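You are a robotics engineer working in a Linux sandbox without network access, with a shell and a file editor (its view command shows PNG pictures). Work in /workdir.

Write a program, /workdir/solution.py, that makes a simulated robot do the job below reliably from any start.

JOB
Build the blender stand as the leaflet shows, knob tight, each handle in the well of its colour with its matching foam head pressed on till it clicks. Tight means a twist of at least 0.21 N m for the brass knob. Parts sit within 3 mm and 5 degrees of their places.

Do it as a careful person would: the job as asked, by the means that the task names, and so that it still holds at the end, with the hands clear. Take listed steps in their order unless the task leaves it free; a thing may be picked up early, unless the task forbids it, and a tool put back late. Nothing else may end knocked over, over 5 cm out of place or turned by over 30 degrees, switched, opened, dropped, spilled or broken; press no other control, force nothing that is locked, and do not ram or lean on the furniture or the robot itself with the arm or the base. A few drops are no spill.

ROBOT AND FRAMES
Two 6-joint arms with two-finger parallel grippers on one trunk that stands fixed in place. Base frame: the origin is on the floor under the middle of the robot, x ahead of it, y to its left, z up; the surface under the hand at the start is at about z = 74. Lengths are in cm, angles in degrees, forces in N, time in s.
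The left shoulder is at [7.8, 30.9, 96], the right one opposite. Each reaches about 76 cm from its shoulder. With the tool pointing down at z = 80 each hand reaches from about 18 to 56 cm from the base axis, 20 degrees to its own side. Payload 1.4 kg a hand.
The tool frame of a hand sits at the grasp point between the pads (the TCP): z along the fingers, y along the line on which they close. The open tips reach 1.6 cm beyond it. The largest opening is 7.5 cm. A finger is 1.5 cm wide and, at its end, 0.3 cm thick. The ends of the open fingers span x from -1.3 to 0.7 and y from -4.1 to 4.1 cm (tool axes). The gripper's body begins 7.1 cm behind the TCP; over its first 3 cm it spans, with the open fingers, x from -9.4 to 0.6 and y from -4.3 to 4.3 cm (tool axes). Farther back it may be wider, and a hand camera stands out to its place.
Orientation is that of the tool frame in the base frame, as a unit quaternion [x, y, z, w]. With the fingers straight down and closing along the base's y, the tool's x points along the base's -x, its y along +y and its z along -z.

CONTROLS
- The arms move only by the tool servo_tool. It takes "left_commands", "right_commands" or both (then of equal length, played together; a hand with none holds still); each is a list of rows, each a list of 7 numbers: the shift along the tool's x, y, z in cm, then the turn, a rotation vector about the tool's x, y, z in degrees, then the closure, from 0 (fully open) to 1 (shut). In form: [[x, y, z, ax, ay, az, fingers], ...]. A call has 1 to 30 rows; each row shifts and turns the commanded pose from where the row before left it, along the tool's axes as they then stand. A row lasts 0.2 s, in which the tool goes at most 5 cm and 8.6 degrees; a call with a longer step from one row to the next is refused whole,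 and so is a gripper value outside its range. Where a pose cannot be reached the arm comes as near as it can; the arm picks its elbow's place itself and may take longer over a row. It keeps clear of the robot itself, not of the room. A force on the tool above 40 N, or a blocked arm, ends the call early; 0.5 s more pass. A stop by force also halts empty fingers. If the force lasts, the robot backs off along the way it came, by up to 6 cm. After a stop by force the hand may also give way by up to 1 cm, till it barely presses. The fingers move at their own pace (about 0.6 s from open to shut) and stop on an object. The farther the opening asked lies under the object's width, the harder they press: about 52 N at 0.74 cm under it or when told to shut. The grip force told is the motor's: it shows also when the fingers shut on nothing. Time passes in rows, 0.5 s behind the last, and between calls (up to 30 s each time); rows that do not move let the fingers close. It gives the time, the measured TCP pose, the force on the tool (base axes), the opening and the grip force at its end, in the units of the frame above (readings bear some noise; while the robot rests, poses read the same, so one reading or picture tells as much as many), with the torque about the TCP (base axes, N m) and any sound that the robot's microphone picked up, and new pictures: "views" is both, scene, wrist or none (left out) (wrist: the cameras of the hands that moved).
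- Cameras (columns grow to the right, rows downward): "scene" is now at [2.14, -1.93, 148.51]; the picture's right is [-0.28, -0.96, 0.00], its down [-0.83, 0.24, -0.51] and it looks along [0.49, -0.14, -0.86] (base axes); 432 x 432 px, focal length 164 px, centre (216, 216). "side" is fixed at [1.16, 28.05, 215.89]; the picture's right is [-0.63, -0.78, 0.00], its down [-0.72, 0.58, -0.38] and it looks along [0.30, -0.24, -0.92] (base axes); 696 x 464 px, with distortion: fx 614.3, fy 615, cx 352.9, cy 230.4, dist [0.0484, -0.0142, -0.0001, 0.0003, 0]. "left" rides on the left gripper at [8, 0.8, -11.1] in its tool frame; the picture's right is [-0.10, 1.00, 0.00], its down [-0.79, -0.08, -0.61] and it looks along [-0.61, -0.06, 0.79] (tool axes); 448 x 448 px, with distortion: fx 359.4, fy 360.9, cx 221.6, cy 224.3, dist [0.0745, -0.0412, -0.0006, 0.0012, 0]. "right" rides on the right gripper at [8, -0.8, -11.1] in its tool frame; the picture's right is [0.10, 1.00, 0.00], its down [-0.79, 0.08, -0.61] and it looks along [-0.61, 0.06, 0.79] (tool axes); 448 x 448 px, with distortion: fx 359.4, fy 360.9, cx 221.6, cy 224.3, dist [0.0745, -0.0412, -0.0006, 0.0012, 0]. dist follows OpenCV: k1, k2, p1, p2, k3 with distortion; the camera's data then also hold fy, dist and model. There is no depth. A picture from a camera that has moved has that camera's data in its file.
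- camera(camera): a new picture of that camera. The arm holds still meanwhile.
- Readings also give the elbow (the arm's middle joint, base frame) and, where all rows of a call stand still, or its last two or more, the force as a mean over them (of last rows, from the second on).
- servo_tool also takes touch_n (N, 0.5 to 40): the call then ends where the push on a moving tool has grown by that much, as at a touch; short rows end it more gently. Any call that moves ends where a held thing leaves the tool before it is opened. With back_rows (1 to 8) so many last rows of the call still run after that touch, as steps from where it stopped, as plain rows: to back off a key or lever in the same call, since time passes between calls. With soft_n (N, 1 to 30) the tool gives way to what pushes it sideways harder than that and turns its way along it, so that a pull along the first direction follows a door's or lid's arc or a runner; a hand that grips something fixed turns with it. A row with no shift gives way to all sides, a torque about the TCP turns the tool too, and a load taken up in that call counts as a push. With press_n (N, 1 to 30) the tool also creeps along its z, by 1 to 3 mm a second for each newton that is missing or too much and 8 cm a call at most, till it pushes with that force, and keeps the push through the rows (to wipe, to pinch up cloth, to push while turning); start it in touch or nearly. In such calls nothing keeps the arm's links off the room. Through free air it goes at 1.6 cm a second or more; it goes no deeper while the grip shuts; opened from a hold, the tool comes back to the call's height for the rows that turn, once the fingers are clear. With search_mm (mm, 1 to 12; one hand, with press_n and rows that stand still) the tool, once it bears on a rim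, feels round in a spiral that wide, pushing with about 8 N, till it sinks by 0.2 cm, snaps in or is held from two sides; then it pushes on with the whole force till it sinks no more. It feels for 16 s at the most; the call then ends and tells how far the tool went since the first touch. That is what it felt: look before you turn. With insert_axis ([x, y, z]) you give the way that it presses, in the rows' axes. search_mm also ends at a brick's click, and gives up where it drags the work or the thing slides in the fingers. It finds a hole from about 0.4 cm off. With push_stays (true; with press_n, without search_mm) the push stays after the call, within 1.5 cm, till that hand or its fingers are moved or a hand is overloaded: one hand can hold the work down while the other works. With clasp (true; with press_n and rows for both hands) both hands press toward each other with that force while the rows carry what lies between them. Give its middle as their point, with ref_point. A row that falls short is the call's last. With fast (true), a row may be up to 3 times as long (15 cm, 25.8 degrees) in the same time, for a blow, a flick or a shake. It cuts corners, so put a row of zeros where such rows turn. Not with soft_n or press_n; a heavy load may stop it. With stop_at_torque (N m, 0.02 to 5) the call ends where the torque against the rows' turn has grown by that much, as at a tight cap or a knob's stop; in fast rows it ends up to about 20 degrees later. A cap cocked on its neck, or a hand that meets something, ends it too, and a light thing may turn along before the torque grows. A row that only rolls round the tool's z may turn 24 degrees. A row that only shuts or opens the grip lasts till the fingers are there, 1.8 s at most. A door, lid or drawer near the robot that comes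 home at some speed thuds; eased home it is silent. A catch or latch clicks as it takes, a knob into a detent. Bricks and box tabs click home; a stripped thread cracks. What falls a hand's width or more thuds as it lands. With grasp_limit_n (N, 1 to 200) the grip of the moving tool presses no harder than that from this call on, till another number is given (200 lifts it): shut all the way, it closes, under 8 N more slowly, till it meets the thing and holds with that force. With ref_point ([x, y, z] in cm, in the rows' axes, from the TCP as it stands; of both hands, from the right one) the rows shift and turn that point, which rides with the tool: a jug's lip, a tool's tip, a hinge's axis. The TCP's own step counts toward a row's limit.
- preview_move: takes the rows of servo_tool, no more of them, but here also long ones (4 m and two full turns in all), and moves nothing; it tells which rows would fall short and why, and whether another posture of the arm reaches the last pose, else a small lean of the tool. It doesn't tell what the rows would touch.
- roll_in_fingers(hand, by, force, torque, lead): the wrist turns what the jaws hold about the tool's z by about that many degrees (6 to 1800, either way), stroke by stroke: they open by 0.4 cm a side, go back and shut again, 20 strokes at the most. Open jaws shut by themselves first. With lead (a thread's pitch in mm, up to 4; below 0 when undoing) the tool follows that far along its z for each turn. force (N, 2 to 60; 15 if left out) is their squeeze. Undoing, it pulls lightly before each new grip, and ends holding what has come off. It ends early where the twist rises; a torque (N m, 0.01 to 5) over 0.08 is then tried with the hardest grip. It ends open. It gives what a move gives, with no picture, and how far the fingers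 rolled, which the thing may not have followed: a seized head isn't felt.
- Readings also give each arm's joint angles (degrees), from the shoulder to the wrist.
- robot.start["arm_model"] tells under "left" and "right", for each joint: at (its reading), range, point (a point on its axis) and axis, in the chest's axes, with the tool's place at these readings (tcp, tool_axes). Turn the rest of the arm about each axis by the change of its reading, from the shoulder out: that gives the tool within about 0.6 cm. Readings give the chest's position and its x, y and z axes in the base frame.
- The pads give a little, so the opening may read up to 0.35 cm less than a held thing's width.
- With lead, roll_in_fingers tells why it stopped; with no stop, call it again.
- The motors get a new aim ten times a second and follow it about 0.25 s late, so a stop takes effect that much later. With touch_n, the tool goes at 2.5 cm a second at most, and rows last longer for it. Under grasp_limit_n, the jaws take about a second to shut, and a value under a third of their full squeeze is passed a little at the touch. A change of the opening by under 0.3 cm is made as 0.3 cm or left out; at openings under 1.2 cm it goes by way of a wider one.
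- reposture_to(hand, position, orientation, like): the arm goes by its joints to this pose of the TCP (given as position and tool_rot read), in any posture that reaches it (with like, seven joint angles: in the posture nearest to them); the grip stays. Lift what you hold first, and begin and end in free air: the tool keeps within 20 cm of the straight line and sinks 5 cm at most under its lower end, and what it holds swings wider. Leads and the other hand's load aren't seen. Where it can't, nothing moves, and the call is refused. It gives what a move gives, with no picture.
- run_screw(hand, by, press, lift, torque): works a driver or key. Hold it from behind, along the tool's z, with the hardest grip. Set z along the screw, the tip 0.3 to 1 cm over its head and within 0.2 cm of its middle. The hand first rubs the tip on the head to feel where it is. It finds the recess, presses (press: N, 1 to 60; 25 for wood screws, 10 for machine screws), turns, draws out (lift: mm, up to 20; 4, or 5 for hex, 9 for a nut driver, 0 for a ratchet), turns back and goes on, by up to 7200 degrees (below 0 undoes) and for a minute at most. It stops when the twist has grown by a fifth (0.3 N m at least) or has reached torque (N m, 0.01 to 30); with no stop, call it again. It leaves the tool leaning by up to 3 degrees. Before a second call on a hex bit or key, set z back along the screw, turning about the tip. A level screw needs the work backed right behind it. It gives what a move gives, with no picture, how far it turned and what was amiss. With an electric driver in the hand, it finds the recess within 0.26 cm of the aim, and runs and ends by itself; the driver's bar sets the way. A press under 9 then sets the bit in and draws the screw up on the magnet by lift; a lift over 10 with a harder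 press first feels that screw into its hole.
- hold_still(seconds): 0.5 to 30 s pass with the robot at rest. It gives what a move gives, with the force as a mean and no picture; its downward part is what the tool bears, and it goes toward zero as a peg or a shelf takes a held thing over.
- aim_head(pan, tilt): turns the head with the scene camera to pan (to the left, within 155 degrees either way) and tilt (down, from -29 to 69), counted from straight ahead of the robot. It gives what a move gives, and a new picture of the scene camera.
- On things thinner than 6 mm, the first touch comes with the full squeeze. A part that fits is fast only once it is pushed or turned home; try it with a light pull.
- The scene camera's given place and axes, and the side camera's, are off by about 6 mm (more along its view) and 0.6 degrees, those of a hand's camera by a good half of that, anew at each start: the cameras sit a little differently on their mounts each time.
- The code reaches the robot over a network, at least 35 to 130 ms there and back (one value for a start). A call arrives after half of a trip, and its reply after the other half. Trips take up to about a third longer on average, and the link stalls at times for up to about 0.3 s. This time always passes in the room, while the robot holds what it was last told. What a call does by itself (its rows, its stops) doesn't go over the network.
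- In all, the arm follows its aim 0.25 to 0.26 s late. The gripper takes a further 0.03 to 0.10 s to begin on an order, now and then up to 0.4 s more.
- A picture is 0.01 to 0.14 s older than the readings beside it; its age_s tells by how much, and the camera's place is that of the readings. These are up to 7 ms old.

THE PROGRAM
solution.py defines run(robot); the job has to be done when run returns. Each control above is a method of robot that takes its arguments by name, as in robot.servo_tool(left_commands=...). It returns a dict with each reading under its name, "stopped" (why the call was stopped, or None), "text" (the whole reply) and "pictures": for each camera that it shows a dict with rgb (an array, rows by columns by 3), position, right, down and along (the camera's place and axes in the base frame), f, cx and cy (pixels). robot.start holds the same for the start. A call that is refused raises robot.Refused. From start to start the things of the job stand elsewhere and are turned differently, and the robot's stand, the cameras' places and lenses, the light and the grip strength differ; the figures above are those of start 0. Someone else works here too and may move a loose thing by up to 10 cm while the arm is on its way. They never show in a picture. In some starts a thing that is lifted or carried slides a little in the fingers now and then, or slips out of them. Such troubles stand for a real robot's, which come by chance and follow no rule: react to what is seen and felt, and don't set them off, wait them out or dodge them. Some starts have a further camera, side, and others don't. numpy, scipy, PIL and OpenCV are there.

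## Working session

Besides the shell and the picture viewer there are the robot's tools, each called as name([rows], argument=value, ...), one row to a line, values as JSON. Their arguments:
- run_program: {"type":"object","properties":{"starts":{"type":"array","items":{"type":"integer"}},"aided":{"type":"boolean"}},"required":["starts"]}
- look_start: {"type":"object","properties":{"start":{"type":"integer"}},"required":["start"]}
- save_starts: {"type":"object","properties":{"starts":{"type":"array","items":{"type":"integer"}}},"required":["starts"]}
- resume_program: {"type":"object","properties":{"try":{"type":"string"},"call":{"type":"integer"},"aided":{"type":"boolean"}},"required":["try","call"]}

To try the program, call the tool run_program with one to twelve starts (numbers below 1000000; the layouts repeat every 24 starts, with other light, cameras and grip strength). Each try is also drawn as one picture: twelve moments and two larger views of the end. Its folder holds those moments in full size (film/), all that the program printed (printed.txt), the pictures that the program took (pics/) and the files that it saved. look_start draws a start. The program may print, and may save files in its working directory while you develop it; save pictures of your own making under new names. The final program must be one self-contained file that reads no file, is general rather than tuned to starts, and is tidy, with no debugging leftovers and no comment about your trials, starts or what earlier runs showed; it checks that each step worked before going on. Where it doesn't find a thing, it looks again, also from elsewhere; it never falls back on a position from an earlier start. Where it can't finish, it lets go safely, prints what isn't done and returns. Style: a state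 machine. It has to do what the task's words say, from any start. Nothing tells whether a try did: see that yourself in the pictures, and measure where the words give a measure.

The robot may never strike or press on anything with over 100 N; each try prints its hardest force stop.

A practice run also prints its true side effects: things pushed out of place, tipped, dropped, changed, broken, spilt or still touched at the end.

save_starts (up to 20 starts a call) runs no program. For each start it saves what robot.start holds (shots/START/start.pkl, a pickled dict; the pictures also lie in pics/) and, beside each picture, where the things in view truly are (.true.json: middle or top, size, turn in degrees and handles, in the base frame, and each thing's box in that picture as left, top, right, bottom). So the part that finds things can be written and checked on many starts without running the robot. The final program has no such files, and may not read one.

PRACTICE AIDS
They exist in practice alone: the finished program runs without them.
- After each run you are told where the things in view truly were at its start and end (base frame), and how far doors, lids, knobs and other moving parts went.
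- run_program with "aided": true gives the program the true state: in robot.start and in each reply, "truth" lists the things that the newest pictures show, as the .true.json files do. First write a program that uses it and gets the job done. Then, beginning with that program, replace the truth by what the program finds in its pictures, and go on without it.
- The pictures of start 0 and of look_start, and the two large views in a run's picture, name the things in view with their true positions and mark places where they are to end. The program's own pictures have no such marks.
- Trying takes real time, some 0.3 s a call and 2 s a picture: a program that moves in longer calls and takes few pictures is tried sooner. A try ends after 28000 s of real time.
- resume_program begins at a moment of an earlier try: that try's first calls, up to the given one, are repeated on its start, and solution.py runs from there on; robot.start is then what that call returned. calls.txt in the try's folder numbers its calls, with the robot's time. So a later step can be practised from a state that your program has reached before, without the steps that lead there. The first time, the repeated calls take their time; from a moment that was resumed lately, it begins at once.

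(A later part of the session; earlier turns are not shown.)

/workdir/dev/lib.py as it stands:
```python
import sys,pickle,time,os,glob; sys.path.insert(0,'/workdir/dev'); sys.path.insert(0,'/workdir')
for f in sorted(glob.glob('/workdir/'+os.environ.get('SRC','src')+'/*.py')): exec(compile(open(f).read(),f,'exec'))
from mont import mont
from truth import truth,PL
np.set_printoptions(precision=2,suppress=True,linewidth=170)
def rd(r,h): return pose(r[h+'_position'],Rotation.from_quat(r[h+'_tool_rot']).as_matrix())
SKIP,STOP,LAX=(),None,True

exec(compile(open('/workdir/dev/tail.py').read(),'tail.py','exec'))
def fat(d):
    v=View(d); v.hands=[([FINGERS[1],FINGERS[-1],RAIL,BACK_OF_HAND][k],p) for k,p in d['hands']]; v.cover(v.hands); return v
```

View /workdir/v/show.png

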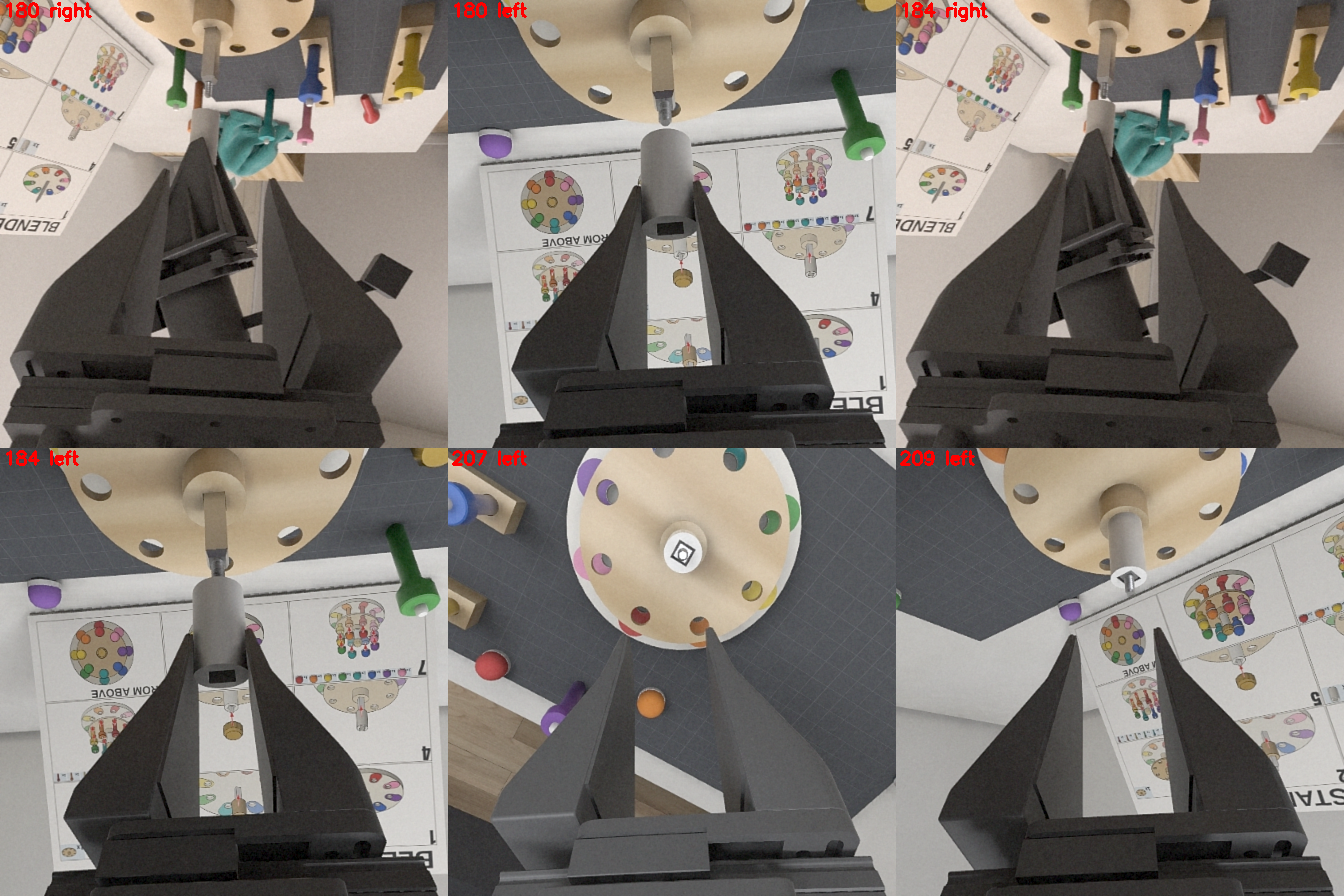

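```bash
cd /workdir && cat src/b_view.py; cat src/e_parts.py
```

```text
# ---------------------------------------------------------------------------------------------- pictures

COLOURS = ("teal", "blue", "purple", "pink", "red", "orange", "yellow", "green")  # the wells, counter-clockwise
MATERIALS = {  # hue, its spread, least and most saturation
    "teal": (181, 22, 0.35, 2), "blue": (224, 18, 0.35, 2), "purple": (271, 22, 0.3, 2), "pink": (333, 17, 0.2, 2),
    "red": (361, 11, 0.35, 2), "orange": (23, 10, 0.55, 2), "yellow": (49, 10, 0.5, 2), "green": (118, 26, 0.3, 2),
    "wood": (34, 11, 0.16, 0.56), "brass": (40, 8, 0.47, 2), "shining brass": (40, 12, 0.25, 2)}


def ramp(value, low, high):
    return np.clip((value - low) / (high - low), 0, 1)


class View:
    """A picture with its camera. The pose has the picture's right, its down and the line of sight as axes."""

    def __init__(self, picture, gain=(1, 1, 1)):
        self.rgb, self.gain = np.asarray(picture["rgb"], np.uint8), np.asarray(gain, np.float32)
        self.size = np.array(self.rgb.shape[1::-1])
        axes = np.array([picture["right"], picture["down"], picture["along"]], float).T
        self.pose = pose(picture["position"], nearest_rotation(axes))
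        self.focal = np.array([picture["f"], picture.get("fy", picture["f"])], float)
        self.centre = np.array([picture["cx"], picture["cy"]], float)
        self.dist = np.array(picture.get("dist", np.zeros(5)), float)
        self.masks, self.hands, self.free = {}, [], np.full(self.rgb.shape[:2], 255, np.uint8)

    @property
    def eye(self):
        return self.pose[:3, 3]

    def project(self, points):
        p = (np.asarray(points, float) - self.eye) @ self.pose[:3, :3]
        x, y = np.moveaxis(np.clip(p[..., :2] / np.maximum(p[..., 2:], 0.1), -1.6, 1.6), -1, 0)
        k1, k2, p1, p2, k3 = self.dist
        r = np.minimum(x * x + y * y, 1.5)
        radial = 1 + r * (k1 + r * (k2 + r * k3))
        bent = np.stack([x * radial + 2 * p1 * x * y + p2 * (r + 2 * x * x),
                         y * radial + p1 * (r + 2 * y * y) + 2 * p2 * x * y], -1)
        return bent * self.focal + self.centre

    def rays(self, pixels):
        flat = ((np.asarray(pixels, float) - self.centre) / self.focal).reshape(-1, 1, 2)
        straight = cv2.undistortPoints(flat, np.eye(3), self.dist).reshape(-1, 2)
        return unit(np.c_[straight, np.ones(len(straight))] @ self.pose[:3, :3].T)

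    def on_level(self, pixels, height):
        rays = self.rays(pixels)
        return self.eye + rays * ((height - self.eye[2]) / np.minimum(rays[:, 2], -1e-3))[:, None]

    def shows(self, pixels, border=3):
        return ((pixels >= border) & (pixels <= self.size - 1 - border)).all(-1)

    def colours(self, pixels):
        return sample(self.rgb, pixels, cv2.INTER_CUBIC) * 255 * self.gain

    def hsv(self):
        return np.moveaxis(cv2.cvtColor(cv2.GaussianBlur(self.rgb * self.gain, (0, 0), 0.7), cv2.COLOR_RGB2HSV), -1, 0)

    def mask(self, kind):
        """How much each pixel looks like a material."""
        if kind not in self.masks:
            self.masks[kind] = as_bytes(self.likeness(kind))
        return self.masks[kind]

    def likeness(self, kind):
        if kind == "bright":
            return self.rgb @ self.gain / (3 * 255)
        hue, saturation, value = self.hsv()
        if kind == "value":
            return value / 255
        if kind in ("white", "trim"):
            return np.maximum(ramp(saturation, 0.3, 0.18), ramp(value, 60, 40))
        if kind == "drawing":
            return cv2.GaussianBlur(ramp(saturation * value, 12, 40), (0, 0), 1.5)
        middle, width, least, most = MATERIALS[kind]
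        vivid = np.maximum(ramp(saturation * value, 7, 17), ramp(saturation, 0.6, 0.8) * ramp(value, 4, 9))
        return (ramp(abs(wrap(hue - middle)), width + 3, width - 3) * ramp(saturation, least - 0.06, least + 0.06)
                * ramp(saturation, most + 0.06, most - 0.06) * vivid)

    def cover(self, shapes, border=4):
        """Notes which pixels are hidden by shapes in front of the camera."""
        free = np.full_like(self.free, 255)
        for shape, place in shapes:
            for piece, _, pixels in shape.outlines(self, place):
                if (apply(place, piece.middle) - self.eye) @ self.pose[:3, 2] > 2:
                    cv2.fillConvexPoly(free, np.rint(pixels).astype(np.int32), 0)
        self.free = np.minimum(self.free, cv2.erode(free, np.ones((2 * border + 1,) * 2, np.uint8)))

    def without(self, shapes):
        """The same picture with some more shapes left out."""
        view = copy.copy(self)
        view.cover(shapes, 2)
        return view


def as_bytes(shares):
    return np.rint(255 * np.clip(shares, 0, 1)).astype(np.uint8)


def sample(image, pixels, smooth=cv2.INTER_LINEAR):
    """The values of an image of bytes at some pixels, from 0 to 1."""
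    pixels = np.asarray(pixels, np.float32)
    grid = pixels.reshape(-1, pixels.shape[-2], 2)
    out = cv2.remap(image, grid[..., 0], grid[..., 1], smooth, borderMode=cv2.BORDER_CONSTANT)
    return out.reshape(pixels.shape[:-1] + image.shape[2:]) / np.float32(255)


def level_grid(low, high, height, step):
    x, y = np.meshgrid(np.arange(low[0], high[0], step), np.arange(low[1], high[1], step), indexing="ij")
    return np.stack([x, y, 0 * x + height], -1)


TABLE_TOP, MAT_TOP, PLATE_TOP, DISC_TOP = 74.0, 74.8, 76.6, 80.6


def spot_plate(view, low, high):
    """Rough pose of the base plate within a rectangle, from the ring of its colours, and how well they match."""
    step, reach = 0.4, 20
    grid = level_grid(np.subtract(low, reach * step), np.add(high, reach * step), PLATE_TOP, step)
    pixels = view.project(grid)
    fields = [cv2.GaussianBlur(sample(view.mask(colour), pixels), (0, 0), 1.5) for colour in COLOURS]
    rows, columns = np.array(grid.shape[:2]) - 2 * reach
    best = (0.0, None)
    for yaw in np.arange(0, 360, 4.0):
        score = 0
        for k, field in enumerate(fields):
            i, j = np.rint(about(Z, yaw + 45 * k)[:2, 0] * 7.8 / step).astype(int) + reach
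            score = score + field[i:i + rows, j:j + columns]
        i, j = np.unravel_index(score.argmax(), score.shape)
        if score[i, j] > best[0]:
            best = (float(score[i, j]), pose(grid[i + reach, j + reach], about(Z, yaw)))
    return best[1], best[0]


# ---------------------------------------------------------------------------------------------- the parts

STEPS = ("spacer", "disc", "sleeve", "knob", "handle", "head")
WELL_RING, WELL_DEPTH, POST_TOP, STUD_TOP, COLLAR_TOP, PIN_TOP = 6.2, 0.45, 9.85, 10.95, 7.8, 8.45


def well(colour):
    return about(Z, 45 * COLOURS.index(colour)) @ X * WELL_RING


def petal(colour):
    """The edge of a well's coloured field, where it is clear of the plate's rim."""
    edge = math.degrees(math.asin(0.3 / 1.74))
    inner, outer = np.linspace(90 + edge, 270 - edge, 8), np.array([-90 - edge, -78, -56, 56, 78, 90 + edge])
    outward = about(Z, np.r_[inner, outer, 90 + edge, -90 - edge]) @ X
    points = (np.r_[[WELL_RING] * 8, [7.94] * 6, 7.07, 7.07][:, None] * X
              + np.r_[[1.2] * 8, [1.5] * 6, 1.35, 1.35][:, None] * outward)
    spin = about(Z, heading(well(colour)))
    return Curve(points @ spin.T, outward @ spin.T, Z, colour, 0.9)


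def bore(height, facing):
    """The mouth of a square bore."""
    outward = np.repeat(ring(-1.0, 0.0, 4), 6, 0)
    along = np.tile(np.linspace(-0.38, 0.38, 6), 4)[:, None] * np.cross(Z, outward)
    return Curve(height * Z - 0.52 * outward + along, outward, facing * Z, "bright", 0.9)


def handle_shape(colour):
    return Shape([lathed([(0.55, 0), (0.68, 0.15), (0.68, 5.5)], colour),
                  lathed([(0.68, 5.5), (1.26, 6.3), (1.26, 7.68), (1.16, COLLAR_TOP)], colour),
                  lathed([(0.36, COLLAR_TOP), (0.36, PIN_TOP - 0.33), (0.27, PIN_TOP - 0.12), (0.08, PIN_TOP)], "trim", 12)],
                 sheen=0.35)


def head_shape(colour):
    dome = [(1.4, 0.5), (1.4, 0.95), (1.31, 1.35), (1.1, 1.73), (0.78, 2.04), (0.38, 2.24), (0.01, 2.3)]
    band = Curve(ring(1.43, 0.55, 48), ring(0.6, -0.8, 48), ring(0.8, 0.6, 48), colour, 0.9)
    return Shape([lathed(dome, colour, 24), lathed([(1.44, 0), (1.44, 0.55)], "trim")],
                 [band, circle(1.38, 0, colour, 32, facing=-1), circle(0.42, 0, "bright", 16, hole=True, facing=-1)])


PLATE = Shape([lathed([(9.5, -1.8), (9.5, 0)])],
              [petal(c) for c in COLOURS] + [circle(0.75, 0, c, 10, well(c), hole=True) for c in COLOURS]
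              + [circle(9.5, 0, "bright", 80)])
FIELDS = {c: Shape([Piece(np.vstack([petal(c).points, petal(c).points - 0.1 * Z, unit(well(c)) * 9.5]))]) for c in COLOURS}
POST = Shape([Piece([(x * half, y * half, z) for half, z in ((0.5, 0), (0.5, POST_TOP - 0.35), (0.35, POST_TOP))
                     for x in (-1, 1) for y in (-1, 1)], "white"),
              lathed([(0.25, POST_TOP), (0.25, STUD_TOP)], "white", 12)])
SPACER = Shape([lathed([(1.4, 0), (1.4, 3.4)], "wood")], [bore(3.4, 1), bore(0, -1)])
SLEEVE = Shape([lathed([(1.1, 0), (1.1, 4.0)], "white")], [bore(4.0, 1), bore(0, -1)])
KNOB = Shape([lathed([(1.48, 0.4), (1.48, 1.55), (1.2, 2.0)], "shining brass"), lathed([(1.0, 0), (1.0, 0.4)])],
             [circle(1.2, 2.0, "shining brass", 48, contrast=0)], sheen=0.5)
DISC = Shape([lathed([(7.5, 0), (7.5, 0.6)], "wood", 72), lathed([(1.6, 0.6), (1.6, 2.4)], "wood")],
             [bore(2.4, 1)] + [circle(0.75, 0.6, "bright", 14, well(c), hole=True) for c in COLOURS])


def petals_seen(view, plate):
    """The camera's pose mended so that the coloured fields near the plate's rough pose fall on the plate."""
    spots, pixels = [], []
    for colour in COLOURS:
        spot = apply(plate, unit(well(colour)) * 7.65)
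        guess = view.project(spot)
        size = np.linalg.norm(view.project(spot + view.pose[:3, 0]) - guess)
        _, _, stats, middles = cv2.connectedComponentsWithStats((view.mask(colour) > 127).astype(np.uint8))
        misses = np.linalg.norm(middles[1:] - guess, axis=1) + 1e3 * (stats[1:, 4] < size ** 2)
        if len(misses) and misses.min() < 2 * size:
            spots.append(unit(well(colour)) * 7.65)
            pixels.append(middles[1 + misses.argmin()])
    if len(spots) < 4:
        return plate

    def misses(step):
        return np.r_[(view.project(apply(nudged(plate, step), spots)) - pixels).ravel() / 2, step / [2, 2, 2, 4, 4, 6]]

    return nudged(plate, least_squares(misses, np.zeros(6), loss="cauchy").x)


class Part:
    """A loose part, round about its z axis.

    Its profile runs from the middle of its foot to that of its top: radius, height, and whether the stretch up to
    there is of its material. It is taken at the height grip, and may be set down by lean from upright. Its seat is
    given in the plate's frame; from entry above that it may touch its mates, the things it goes onto.
    """

    def __init__(self, name, material, shape, profile, grip, lean, seat, entry, mates, square=False):
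        self.name, self.material, self.shape, self.profile = name, material, shape, np.array(profile, float)
        self.grip, self.lean, self.seat, self.entry, self.mates, self.square = grip, lean, seat, entry, mates, square
        self.kind = name.split()[-1]
        self.step = STEPS.index(self.kind)
        self.radius, self.height = self.profile[:, :2].max(0)
        self.width = 2 * self.radius_at(grip)
        self.pose, self.last_seen, self.keyed = None, None, not square
        self.seated = self.fast = False  # seen in its seat; screwed or snapped on, so that it must not be lifted
        stations = []
        for low, high in zip(self.profile, self.profile[1:]):
            side = (high - low)[:2]
            count = math.ceil(np.linalg.norm(side) / max(1.3, self.radius / 2))
            for share in (np.arange(count) + 0.5) / count:
                r, z = low[:2] + side * share
                stations.append((r, z, *unit([side[1], -side[0]]), r * np.linalg.norm(side) / count, high[2]))
        self.stations = np.array(stations)

    @property
    def middle(self):
        return apply(self.pose, self.height / 2 * Z)

    @property
    def outline(self):
        """Its shape without what depends on its spin."""
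        return Shape(self.shape.pieces) if self.square else self.shape

    @property
    def known_shape(self):
        return self.shape if self.keyed else self.outline

    @property
    def reversible(self):
        return self.name in ("spacer", "sleeve")

    def lose(self):
        """It is no longer where it was."""
        if self.pose is not None:
            self.pose, self.last_seen = None, self.middle

    def fills(self, gap):
        """Whether fingers that are shut to a gap may be holding it."""
        return self.width - (1.5 if self.kind == "head" else 0.8) < gap < self.width + 0.4

    def radius_at(self, height):
        return np.interp(height, self.profile[1:-1, 1], self.profile[1:-1, 0])

    def depth(self, axes):
        """How far its lowest point lies under the middle of its foot when its axis points that way."""
        rise = np.asarray(axes)[..., 2:]
        return (self.profile[:, 0] * np.sqrt(np.maximum(1 - rise ** 2, 0)) - self.profile[:, 1] * rise).max(-1)

    def stances(self):
        """Its pose, and the same end for end if that makes no odds."""
        return [self.pose] + [self.pose @ pose(self.height * Z, about(X, 180))] * self.reversible

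    def drop(self, dip):
        """How far above its seat the post's tip stops a hand whose fingers dip so much (their z in the base frame)."""
        above = STUD_TOP + 0.5 - self.seat[2] - self.grip - (PAD_TO_RAIL / np.maximum(-dip, 0.1))
        return np.maximum(above, 0) * self.square

    def balls(self, place):
        """Balls (x, y, z, radius) that cover it."""
        if self.name == "disc":
            balls = np.insert(np.vstack([ring(6.5, 0.3, 24), ring(4, 0.3, 12), [[0, 0, 1]]]), 3, 1.2, axis=1)
        else:
            heights = np.linspace(0.7, self.height - 0.7, math.ceil(self.height))
            balls = np.c_[heights[:, None] * Z, self.radius_at(heights)]
        return np.c_[apply(place, balls[:, :3]), balls[:, 3]]


def tube(radius, height):
    return [(0, 0, 0), (0.58, 0, 0), (radius, 0, 1), (radius, height, 1), (0.58, height, 1), (0, height, 0)]


def all_parts():
    """The loose parts, in the leaflet's order."""
    disc = [(0, 0, 1), (7.5, 0, 1), (7.5, 0.6, 1), (1.6, 0.601, 1), (1.6, 2.4, 1), (0, 2.4, 1)]
    knob = [(0, 0, 1), (1.48, 0, 1), (1.48, 1.95, 1), (0, 1.95, 1)]
    handle = [(0, 0, 1), (0.68, 0, 1), (0.68, 5.5, 1), (1.25, 6.3, 1), (1.25, 7.8, 1), (0.4, 7.8, 1), (0, PIN_TOP, 0)]
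    head = [(0, 0, 0), (0.45, 0, 0), (1.44, 0, 1), (1.42, 0.55, 0), (1.38, 1.1, 1), (1.1, 1.73, 1), (0.55, 2.18, 1), (0, 2.3, 1)]
    parts = [Part("spacer", "wood", SPACER, tube(1.4, 3.4), 2.3, 15, 0 * Z, STUD_TOP, ("post",), True),
             Part("disc", "wood", DISC, disc, 1.85, 0, 3.4 * Z, STUD_TOP - 3.4, ("post",), True),
             Part("sleeve", "white", SLEEVE, tube(1.1, 4.0), 2.6, 10, 5.8 * Z, STUD_TOP - 5.8, ("post",), True),
             Part("knob", "brass", KNOB, knob, 1.1, 25, 9.8 * Z, STUD_TOP - 9.8, ("post", "sleeve"))]
    parts += [Part(f"{c} handle", c, handle_shape(c), handle, 6.9, 0, well(c) - WELL_DEPTH * Z, 4 + WELL_DEPTH, ())
              for c in COLOURS]
    parts += [Part(f"{c} head", c, head_shape(c), head, 0.9, 25, well(c) + (COLLAR_TOP - WELL_DEPTH) * Z,
                   PIN_TOP - COLLAR_TOP, (f"{c} handle",)) for c in COLOURS]
    return {part.name: part for part in parts}
```

```bash
cd /workdir && cat dev/an2.py dev/t56.py dev/ed.py; cat dev/replay.py | head -80
```

```text
"""an2.py RUN...: the belief at each inspect / hover / heft look -> an/RUN.l.pkl"""
from an import *
def record2(run):
    out=[]; oldlook=Rig.look; oldins=Scout.inspect; cur=[None]
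    def base(kind):
        j=DEV['job']; b=belief(j.bench); b['clutter']=None
        return dict(kind=kind,n=DEV['n'],b=b,views=[],part=j.part.name if j.part else None)
    def look(s,*arms):
        vs=oldlook(s,*arms); who=sys._getframe(1).f_code.co_name; j=DEV['job']
        srcs=[((DEV['n'],a.hand,a.tool,a.gap,s.other(a).tool,s.other(a).gap),v.pose.copy(),v.gain) for a,v in zip(arms,vs)]
        if who in ('approach','heft'):
            r=base(who); r['views']=srcs; r['load']=arms[0].load.pose if arms[0].load else None; out.append(r)
        elif cur[0] is not None: cur[0]['views']+=srcs
        return vs
    def inspect(s,part,rough):
        r=cur[0]=base('inspect'); r['part']=part.name; r['rough']=rough
        try: r['result']=oldins(s,part,rough)
        finally: cur[0]=None
        r['n']=DEV['n']; out.append(r); return r['result']
    Rig.look=look; Scout.inspect=inspect
    job=replay('/workdir/runs/'+run,10**9,10**9,quiet=True)
    Rig.look=oldlook; Scout.inspect=oldins
    pickle.dump((out,belief(job.bench),[(a.offsets,a.mount,a.gain) for a in job.rig.arms]),open('/workdir/an/%s.l.pkl'%run,'wb')); print(run,len(out),DEV['n'],flush=True)
class Looks(Cases):
    def __init__(s,run):
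        s.run=run; s.recs,s.end,s.cal=pickle.load(open('/workdir/an/%s.l.pkl'%run,'rb')); s.R=Replay('/workdir/runs/'+run)
if __name__=='__main__':
    for run in sys.argv[1:]: record2(run)
"""t56.py RUN...: Scout.inspect on the recorded looks against the recorded result"""
from an2 import *
import lib,time,types
logs=[]; vars(lib)['log']=lambda *a: logs.append(a); ims=[]
for run in sys.argv[1:]:
    C=Looks(run); T=0
    for r in C.recs:
        if r['kind']!='inspect': continue
        b=C.bench(r); V=C.views(r); part=b.parts[r['part']]; it=iter(V); logs.clear()
        s=Scout(types.SimpleNamespace(other=lambda a:a),b,None); s.nearest_arm=lambda p:None; s.park=lambda a:None; s.look_at=lambda *a:next(it)
        t=time.process_time(); P=s.inspect(part,r['rough']); T+=time.process_time()-t; Q=r['result']; a=[l for l in logs if l[0]=='inspect'][0]
        diff=(P is None)!=(Q is None) or P is not None and (np.linalg.norm(apply(P,part.grip*Z)-apply(Q,part.grip*Z))>0.15 or angle_between(P[:3,2],Q[:3,2])>2)
        if diff or (P is not None and slope_of(P)>1):
            print(run[-2:],r['n'],part.name,'DIFF' if diff else '',None if Q is None else (Q[:3,3],round(slope_of(Q))),'->',None if P is None else (P[:3,3],round(slope_of(P))),'%.2f %d %.2f'%(a[8],a[9],a[11]),np.round(a[12]),np.array(a[13]),flush=True)
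            if diff and P is not None:
                for v in V:
                    im=overlay(v,part.shape,P,[],half=4.0,size=300); cv2.putText(im,'%s %d'%(run[-2:],r['n']),(3,14),0,.5,(0,0,255),2); ims.append(im)
    print(run,'cpu %.0f'%T)
if ims: mont(ims[:30],min(len(ims),6),'/workdir/v/show.png')
def edit(p,*pairs):
    p='/workdir/src/'+p; s=open(p).read()
    for a,b in zip(pairs[::2],pairs[1::2]):
        if isinstance(a,tuple):
            assert s.count(a[0])==1,(p,s.count(a[0]),a); i=s.index(a[0]); j=s.index(a[1],i+1) if a[1] else len(s); s=s[:i]+b+s[j:]
        else:
            assert s.count(a)==1,(p,s.count(a),a); s=s.replace(a,b)
    open(p,'w').write(s)
"""replay.py RUN [first last]: runs the current source on a recorded try; draws the fits of calls first..last into v/show.png"""
from lib import *
import lib
class End(BaseException): pass
class Replay:
    class Refused(Exception): pass
    def __init__(s,run,last=10**9):
        s.run=run; s.L=pickle.load(open(run+'/log.pkl','rb')); s.num=dict(zip([i for i,l in enumerate(s.L) if l[2]['pictures']],sorted({int(os.path.basename(f).split('_')[0]) for f in glob.glob(run+'/pics/*.png')}))); s.i=0; s.last=last; s.start=s.get(0)
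    def get(s,i):
        r=dict(s.L[i][2]); r['pictures']={c:dict(p,rgb=cv2.imread('%s/pics/%03d_%s.png'%(s.run,s.num[i],c))[...,::-1].copy()) for c,p in r['pictures'].items()}
        return r
    def __getattr__(s,name):
        def call(**kw):
            if name=='reposture_to' and s.i+1<len(s.L) and s.L[s.i+1][0]!=name: return s.get(s.i)
            s.i+=1
            if s.i>=len(s.L) or s.i>s.last: raise End()
            n,k,_=s.L[s.i]
            if n!=name or set(k)!=set(kw): print('DIVERGED at',s.i); raise End()
            DEV['n']=s.i; return s.get(s.i)
        return call
def overlay(view,shape,place,others=(),half=3.2,size=330):
    c=apply(place,np.mean([p.middle for p in shape.pieces],0)); half=max(half,max(p.radius+np.linalg.norm(apply(place,p.middle)-c) for p in shape.pieces)*1.15)
    px=view.project(c); k=size/2/(half*view.focal[0]/np.linalg.norm(c-view.eye))
    M=np.array([[-k,0,size/2+k*px[0]],[0,-k,size/2+k*px[1]]])
    im=cv2.warpAffine(np.clip(view.rgb*getattr(view,"gain",1),0,255).astype(np.uint8)[...,::-1].copy(),M,(size,size),flags=cv2.INTER_CUBIC)
    for sh,pl,col in [(s,p,(0,255,255)) for s,p in others]+[(shape,place,(255,0,255))]:
        for pts,_,_,_ in sh.marks(view,pl,view.hands+[(s,p) for s,p in list(others)+[(shape,place)] if s is not sh]):
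            for q in view.project(apply(pl,pts))@M[:,:2].T+M[:,2]: cv2.circle(im,tuple(np.rint(q).astype(int).tolist()),1,col,-1)
    return im
def replay(run,first=0,last=10**9,tags=None,quiet=False,out='/workdir/v/show.png',cols=5):
    ims=[]
    def sh(tag,views,shape,place,others):
        if DEV['n']>=first and (tags is None or tag in tags):
            for v in views:
                im=overlay(v,shape,place,others); cv2.putText(im,'%d %s'%(DEV['n'],tag),(3,14),0,.5,(0,0,255),2); ims.append(im)
    DEV['show']=sh; job=Job(Replay(run,last)); DEV['job']=job
    g=vars(lib); old=g['log']; g['log']=lambda *a: old(*a) if DEV['n']>=first and not quiet else None
    try: job.run()
    except End: pass
    g['log']=old
    if ims: mont(ims[:30],cols,out)
    return job
if __name__=='__main__':
    a=sys.argv; replay('/workdir/runs/'+a[1],int(a[2]) if len(a)>2 else 0,int(a[3]) if len(a)>3 else 10**9,a[4].split(',') if len(a)>4 else None,quiet=True)
```

```bash
cd /workdir && grep -l "" runs/*/log.txt | wc -l; grep -H "thud" runs/0{1[5-9],2}*/log.txt | cut -c1-200; echo; grep -h "PRINT Trouble" runs/0{19,2}*/log.txt | sed 's/^ *[0-9]* //; s/\(teal\|blue\|purple\|pink\|red\|orange\|yellow\|green\) //' | cut -c1-100 | sort | uniq -c | sort -rn; ls runs | sed 's/_.*//' | uniq -c | tr '\n' ' '
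```

```text
67
runs/017_start15/log.txt: 563    TEXT None [heard: thud]
runs/019_start51/log.txt:1020    TEXT None [heard: pop, thud]

      7 PRINT Trouble: the head isn't in the hand as it should be.
      6 PRINT Trouble: the sleeve is nowhere to be seen.
      5 PRINT Trouble: the handle or the stand has shifted.
      4 PRINT Trouble: the handle isn't where it was.
      4 PRINT Trouble: the handle isn't in its place.
      4 PRINT Trouble: the handle is nowhere to be seen.
      3 PRINT Trouble: the head isn't where it was.
      2 PRINT Trouble: the holes of the disc aren't right over the wells.
      2 PRINT Trouble: the head or the stand has shifted.
      2 PRINT Trouble: the head isn't in its place.
      2 PRINT Trouble: the handle isn't in the hand as it should be.
      2 PRINT Trouble: the disc isn't where it was.
      2 PRINT Trouble: no way to take the sleeve.
      1 PRINT Trouble: the right arm was stopped (stopped in row 6 (right hand): the held thing left the too
      1 PRINT Trouble: the right arm was stopped (stopped in row 3 (right hand): the held thing left the too
      1 PRINT Trouble: the left arm was stopped (stopped in row 4 (left hand): the force on the tool passed 
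      1 PRINT Trouble: the left arm was stopped (stopped in row 2 (left hand): the force on the tool passed 
      1 PRINT Trouble: the left arm was stopped (stopped in row 1 (left hand): the force on the tool passed 
      1 PRINT Trouble: the knob isn't where it was.
      1 PRINT Trouble: the head is nowhere to be seen.
      1 PRINT Trouble: the head doesn't go into its place.
      1 PRINT Trouble: the fingers missed the head.
      1 PRINT Trouble: the fingers missed the handle.
      1 003       1 004       1 005       3 006       1 007      12 008       2 009       1 010       1 011       2 012       2 013       2 014       6 015       6 016      12 017       1 018      12 019       1 020       2 021      12 022      12 023 
```

```bash
cd /workdir && cat src/i_plan.py; cat build.py
```

```text
# ---------------------------------------------------------------------------------------------- planning

TRAVEL_HEIGHT = 85.5  # above everything that stands loose on the table
SIGHT_ANGLE = 19.0  # from the tool's axis to the middle of what its camera sees past the fingers
GRID_STEP = 5
GRID = np.arange(-180.0, 180.0, GRID_STEP)
GRIPS = pose(rotation=attitude(GRID[None], GRID[:, None])) @ pose(-PAD)  # by tilt and yaw, about the pads' point
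PICK_ROOM, RELEASE_ROOM, PICK_RISE = 1.8, 0.9, 5.0
RAKE = 4.5  # how far a part that is out of reach is drawn nearer
DETOUR = 6.0  # the cost of setting a part down and taking it anew
# pose is the part's; grip and aligned lie in its frame: the tool's pose, and its own once the fingers have shut
Pick = namedtuple("Pick", "cost arm pose grip aligned opening")


def excess(value, scale):
    return (np.maximum(value, 0) / scale) ** 2


def hidden(hiders, point, eyes, grow=0.3):
    """From which of some places a point is hidden."""
    return np.any([shape.hides(place, point, eyes, grow) for shape, place in hiders] + [np.zeros(len(eyes), bool)], 0)


class Planner:
    """Chooses grips, viewpoints and ways that keep clear of what is on the table."""

    def __init__(self, rig, bench):
        self.rig, self.bench = rig, bench

    def room(self, arm, angles, skip=()):
        """The room that an arm has at each of some joint angles, and the height of its lowest point."""
        other = self.rig.other(arm)
        centres, radii = arm.body(angles)
        room = np.minimum(self.bench.clearance(centres, radii, skip), arm.own_room(angles, arm.balls()))
        for theirs, sizes in map(other.body, [other.angles, *other.claims]):
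            apart = cdist(centres.reshape(-1, 3), theirs).reshape(len(centres), len(radii), -1) - radii[:, None] - sizes
            apart -= np.where((radii[:, None] == LINK) & (sizes == LINK), 4, 1.5)
            room = np.minimum(room, apart.min((1, 2)))
        return room, (centres[..., 2] - radii).min(1)

    def exits(self, arm, tool):
        """Straight ways from a pose up into free air, each with its cost."""
        home, out = -arm.outward(tool[:3, 3]), []
        least = min(1.0, arm.kinematics.solve(tool)[1] - 0.3)
        for rise, back in itertools.product((0, 3, 6, 9, 13, 17), (0, 4, 10)):
            angles, margin = arm.line(tool, shifted(tool, rise * Z + back * home))
            if margin > min(least, -0.6):
                room, lowest = self.room(arm, angles)
                if room.min() > min(room[0] - 0.2, 1.0) and room[-1] > 1.2:
                    cost = rise + 1.5 * back + 4 * max(TRAVEL_HEIGHT - lowest[-1], 0) + 15 * (margin < least)
                    out.append((cost, angles, lowest[-1]))
        return out

    def departures(self, arm):
        """The same from where an arm is. If it is hemmed in, it goes straight up as far as it can."""
        lines = [arm.line(arm.tool, shifted(arm.tool, rise * Z)) for rise in (12, 9, 6, 3, 1)]
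        angles = max(lines, key=lambda line: min(line[1], -0.6))[0]
        return self.exits(arm, arm.tool) or [(0, angles, self.room(arm, angles)[1][-1])]

    def route(self, arm, goal):
        """Three stretches of joint angles to a pose: up, across and down."""
        pairs = sorted(itertools.product(self.departures(arm), self.exits(arm, goal)),
                       key=lambda pair: pair[0][0] + pair[1][0])
        high = arm.kinematics.solve(pose([34, 18 * SIDE[arm.hand], 102], attitude(-15 * SIDE[arm.hand], 25)))[0]
        for via in ([], [high]):
            for (_, up, first), (_, down, last) in pairs[:10] + pairs[10::6]:
                across = arm.spread([up[-1], *via, down[-1]], 1.5, 4)
                room, lowest = self.room(arm, across)
                if room.min() > min(room[0] - 0.1, 1.2) and lowest.min() > min(first, last, TRAVEL_HEIGHT) - 0.7:
                    return up, across, down[::-1]
        raise Trouble(f"no free way for the {arm.hand} arm")

    def viewpoints(self, arm, point, distance, slope, yaw_cost=lambda yaws: 0, hiders=(), also=()):
        """Tool poses from which an arm's camera sees a point, the best first, each with its cost.

        The slope is that of the line of sight from straight down. Points named by also had better be unhidden too.
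        """
        yaws, slopes, distances = (a.ravel() for a in np.meshgrid(
            np.arange(-150.0, 151, 7.5), np.arange(0.0, 81, 5), distance + np.array([-3, 0, 3, 6, 10, 15, 22])))
        rotations = attitude(yaws, slopes - SIGHT_ANGLE)
        reach = arm.mount[:3, 3] + distances[:, None] * (about(Y, -SIGHT_ANGLE) @ Z)
        tools = pose(point - (rotations @ reach[..., None])[..., 0], rotations)
        angles, margins = arm.kinematics.solve(tools)
        costs = (((slopes - slope) / 12) ** 2 + ((distances - distance) / 5) ** 2 + yaw_cost(yaws)
                 + excess(12 - margins, 8) + (angles[:, 4] / 70) ** 2 + (angles[:, 5] / 90) ** 2)
        order = np.flatnonzero(margins > 3)
        order, out = order[np.argsort(costs[order])], []
        for first in range(0, len(order), 120):
            batch = order[first:first + 120]
            room, lowest = self.room(arm, angles[batch])
            eyes = (tools[batch] @ arm.mount)[:, :3, 3]
            extra = 10 * hidden(hiders, point, eyes) + sum(2 * hidden(hiders, spot, eyes) for spot in also)
            out += [(cost, tools[i]) for i, cost, ok in
                    zip(batch, costs[batch] + extra, (room > 2.2) & (lowest > TRAVEL_HEIGHT - 3)) if ok]
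            if out and min(cost for cost, _ in out) < costs[batch[-1]]:
                break
        return sorted(out, key=lambda option: option[0])

    def hold_costs(self, arm, tools, opening, rise, skip):
        """What it costs to come down by rise into each of some tool poses; infinite where it can't be done."""
        angles, margins = arm.kinematics.solve(tools)
        margins = np.minimum(margins, arm.kinematics.solve(shifted(tools, rise * Z))[1])
        costs, ok = np.full(margins.shape, np.inf), (margins > 1) & (tools[..., 2, 2] < 0.05)
        if ok.any():
            balls = hand_balls(opening)
            room = self.bench.clearance(apply(tools[ok], balls[:, :3]), balls[:, 3], skip)
            room = np.minimum(room, arm.own_room(angles[ok], balls) - 1)
            tilts = np.degrees(np.arccos(-tools[ok][:, 2, 2].clip(-1, 1)))
            costs[ok] = np.where(room > 0, excess(0.9 - room, 0.35) + excess(14 - margins[ok], 7)
                                 + excess(abs(tilts - 22) - 8, 25) + (angles[ok][:, 4] / 45) ** 2
                                 + (angles[ok][:, 5] / 75) ** 2, np.inf)
        return costs

    def pick_costs(self, arm, part, tools, opening):
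        """The same for tool poses that take a part, which the hand's camera had better see before."""
        skip = (part.name, *part.mates) if self.bench.over_seat(part, part.pose) else (part.name,)
        costs = self.hold_costs(arm, tools, opening, PICK_RISE, skip)
        ok = costs < 4 * DETOUR
        if ok.any():
            eyes = (tools[ok] @ arm.mount)[:, :3, 3] + PICK_RISE * Z
            costs[ok] += 2.5 * hidden(self.bench.hiders((*skip, "post")), apply(part.pose, part.grip * Z), eyes, 0.5)
        return costs

    def seat_costs(self, arm, part, tools):
        """The same for tool poses that hold a part in its seat, whose mouth the hand's camera had better see."""
        drops, skip = part.drop(tools[..., 2, 2]), (part.name, *part.mates)
        costs = excess(drops, 1.5) + self.hold_costs(arm, shifted(tools, drops[..., None] * Z), part.width + RELEASE_ROOM,
                                                     part.entry + 1, skip)
        ok = costs < 3 * DETOUR
        if part.kind in ("handle", "head") and ok.any():
            mouth, eyes = self.bench.seat(part)[:3, 3] + part.entry * Z, (tools[ok] @ arm.mount)[:, :3, 3] + part.entry * Z
            near = [(other.shape, other.pose) for other in self.bench.parts.values()
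                    if other.seated and other.name not in (*skip, "disc", "spacer")]
            slopes, tilts = np.degrees(np.arccos([unit(eyes - mouth)[:, 2], -tools[ok][:, 2, 2].clip(-1, 1)]))
            costs[ok] += 1.5 * hidden(near, mouth, eyes, 0.6)
            costs[ok] += (excess(50 - slopes, 8) + excess(tilts - 42, 5)) * (part.kind == "head")
        return costs

    def seat_table(self, arm, part):
        """The cost of seating a part for each grip on it."""
        table = self.seat_costs(arm, part, self.bench.seat(part) @ pose(part.grip * Z) @ GRIPS)
        if part.square:
            return np.tile(table.reshape(len(GRID), 4, -1).min(1), 4)
        return table.min(1, keepdims=True) + 0 * GRID

    def free_spots(self, part):
        """Some free places on the mat in easy reach."""
        points = self.bench.level(MAT_TOP + 0.5)[::3, ::3].reshape(-1, 3)
        points = points[self.bench.within_mat(points) > part.radius + 1.5]
        rooms = self.bench.clearance(points[:, None], np.zeros(1), (part.name,), False)
        spots = []
        for middle in ([33, 0], [33, 17], [33, -17]):
            costs = np.linalg.norm(points[:, :2] - middle, axis=1) + 3 * np.maximum(part.radius + 5 - rooms, 0)
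            for _ in range(3):
                for spot in spots:
                    costs[np.linalg.norm(points - spot, axis=1) < 4.5] = np.inf
                costs[rooms < part.radius + 1] = np.inf
                if np.isfinite(costs.min()):
                    spots.append(points[costs.argmin()])
        return [np.r_[spot[:2], MAT_TOP] for spot in spots]

    def detours(self, part):
        """For each arm the ways to set a part down, as (spot, slope of its axis, costs by grip tilt and yaw)."""
        arms, out = self.rig.arms, {arm: [] for arm in self.rig.arms}
        onward = {arm: self.seat_table(arm, part).min(1) for arm in arms}
        spots = self.free_spots(part)
        standing, lying = (DETOUR + 4, DETOUR + 1) if part.kind == "handle" else (DETOUR, 2 * DETOUR)

        def tables(spot, height):
            return {arm: self.hold_costs(arm, pose(spot + height * Z) @ GRIPS, part.width + PICK_ROOM, PICK_RISE,
                                         (part.name,)) for arm in arms}

        def sloped(table, slope):
            return np.roll(table, slope // GRID_STEP, 0)

        for spot in spots:
            table = tables(spot, part.grip)
            after = standing + min((table[arm].min(1) + onward[arm]).min() for arm in arms)
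            for arm, lean in itertools.product(arms, range(-part.lean, part.lean + 1, GRID_STEP)):
                out[arm].append((spot, lean, sloped(table[arm], lean) + after + (lean / 10) ** 2))
        if part.name == "disc":
            return out
        onward = {arm: np.min([onward[arm]] + [costs.min(1) for _, _, costs in out[arm]], 0) for arm in arms}
        for spot in spots[::2]:
            table = tables(spot, part.radius)
            after = lying + np.min([np.roll((sloped(table[arm], slope) + onward[arm][:, None]).min(0), half)
                                    for arm in arms for slope, half in ((90, 0), (-90, len(GRID) // 2))], 0)
            for arm, slope in itertools.product(arms, (80, 90, 100, -80, -90, -100)):
                out[arm].append((spot, slope, sloped(table[arm], slope) + np.roll(after, (slope < 0) * len(GRID) // 2)
                                 + (abs(slope) != 90)))
        return out

    def takes(self, part):
        """The ways to take a part, each with tables of grips and costs. Shutting fingers turn a lying tube their way."""
        skews = (0, -20, 20, -40, 40) if part.reversible and slope_of(part.pose) > 60 else (0,)
        for arm, stance, skew in itertools.product(self.rig.arms, part.stances(), skews):
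            aligned = inverse(stance) @ pose(part.middle, about(Z, skew)) @ pose(-part.middle) @ stance
            grips = aligned @ pose(part.grip * Z) @ GRIPS
            opening = abs(about(Z, skew)[0, :2]) @ [part.width, part.height] + PICK_ROOM
            costs = self.pick_costs(arm, part, stance @ grips, opening) + abs(skew) / 5
            yield Pick(costs, arm, stance, grips, aligned, opening)

    def pick(self, part, aside=False):
        """The best way to take a part, or None: so that it can be seated at once, or else set down for a better grip."""
        takes = list(self.takes(part))

        def best(onward):
            totals, take = min(((take.cost + onward[take.arm], take) for take in takes), key=lambda pair: pair[0].min())
            return take._replace(cost=totals.min(), grip=take.grip.reshape(-1, 4, 4)[totals.argmin()])

        choice = best({arm: self.seat_table(arm, part) if part.keyed and not aside else np.inf for arm in self.rig.arms})
        if choice.cost > DETOUR + 3:
            onward = {arm: np.min([np.full(len(GRID), np.inf)] + [table.min(1) for _, _, table in ways], 0)[:, None]
                      for arm, ways in self.detours(part).items()}
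            choice = min(choice, best(onward), key=lambda option: option.cost)
        return choice if np.isfinite(choice.cost) else None

    def rake(self, part):
        """The best way to lay the side of a finger on a part, its tip well behind the top, and draw it nearer, or None."""
        options, top = [], np.r_[part.middle[:2], part.pose[2, 3] + part.depth(-part.pose[:3, 2])]
        for arm in self.rig.arms:
            outward = arm.outward(top)
            yaws, tilts, rolls, beyond = (a.ravel() for a in np.meshgrid(
                heading(outward) + np.arange(-30, 31, 10), np.arange(30, 71, 2.5), (-90, 90), (1.0, 1.3, 1.6)))
            tips = top + beyond[:, None] * (about(Z, yaws) @ X)
            tools = pose(tips, attitude(yaws, tilts) @ about(Z, rolls)) @ pose(-FINGERTIP)
            costs = 10 * (1.6 - beyond) + sum(
                self.hold_costs(arm, shifted(tools, -back * outward - 0.5 * Z), 0, PICK_RISE, (part.name,))
                for back in (0, RAKE / 2, RAKE))
            options.append(Pick(costs.min(), arm, part.pose, inverse(part.pose) @ tools[costs.argmin()], pose(), 0))
        choice = min(options, key=lambda option: option.cost)
        return choice if np.isfinite(choice.cost) else None

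    def pick_if(self, part, changes):
        """The best way to take a part if some others had other poses."""
        poses = {other: other.pose for other in changes}
        try:
            for other, place in changes.items():
                other.pose = place
            return self.pick(part)
        finally:
            for other, place in poses.items():
                other.pose = place

    def blocker(self, part):
        """The loose part that has to be moved before another can be taken, or None."""
        options = []
        for other in self.bench.parts.values():
            if other is not part and other.pose is not None and not other.seated:
                freed = np.linalg.norm(other.middle - part.middle) < 16 and self.pick_if(part, {other: None})
                taken = freed and self.pick(other, True)
                if taken:
                    options.append((freed.cost + taken.cost, other))
        return min(options, key=lambda option: option[0])[1] if options else None

    def shut_in(self, part):
        """Whether the growing stand will be so much in the way of a part that it is better moved now."""
        if part.pose is None or self.bench.local(part.middle)[0] < 0:
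            return False
        others = [other for other in self.bench.parts.values() if other is not part]
        stand = {other: self.bench.seat(other) for other in others if other.step <= part.step}
        later = self.pick_if(part, stand)
        if later and later.cost < DETOUR + 3:
            return False
        now = self.pick(part, True)
        if now is None:
            return later is None and self.pick_if(part, {**dict.fromkeys(others), **stand}) is None
        return later is None or later.cost > now.cost + 3

    def put(self, arm, aside=False):
        """Where to take the part in a hand: its pose there, and whether that is its seat."""
        part, held = arm.load
        places = self.bench.seat(part) @ pose(rotation=about(Z, GRID[::90 // GRID_STEP] if part.square else GRID))
        costs = self.seat_costs(arm, part, places @ inverse(held))
        best = costs.min() if part.keyed and not aside else np.inf, places[costs.argmin()], True
        if best[0] > DETOUR + 2:
            tilt = math.degrees(math.atan2(-held[0, 2], -held[2, 2]))
            row = round((tilt + 180) / GRID_STEP) % len(GRID)
            spin = about(Z, -heading(held[1, :3]) + 90)
            for spot, slope, table in self.detours(part)[arm]:
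                if table[row].min() < best[0]:
                    rotation = about(Z, GRID[table[row].argmin()]) @ about(Y, slope) @ spin
                    foot = spot - rotation[:, 2] * [1, 1, 0] * part.grip + part.depth(rotation[:, 2]) * Z
                    best = table[row].min(), pose(foot, rotation), False
        if not np.isfinite(best[0]):
            raise Trouble(f"no way to put the {part.name} down")
        return best[1:]
import sys,glob,re
# build.py final | build.py dev [extra python lines...]
src=''.join(open(f).read() for f in sorted(glob.glob('/workdir/src/*.py')))
if sys.argv[1]=='final': out=''.join(l for l in src.splitlines(True) if not l.rstrip().endswith('# dev'))
else: out=src+'\nSKIP,STOP,LAX=(),None,False\n'+open('/workdir/dev/tail.py').read()+'\n'+'\n'.join(open(a).read() if a.endswith('.py') else a for a in sys.argv[2:])+'\n'
compile(out,'solution.py','exec'); open('/workdir/solution.py','w').write(out); print(len(out.splitlines()),'lines')
```

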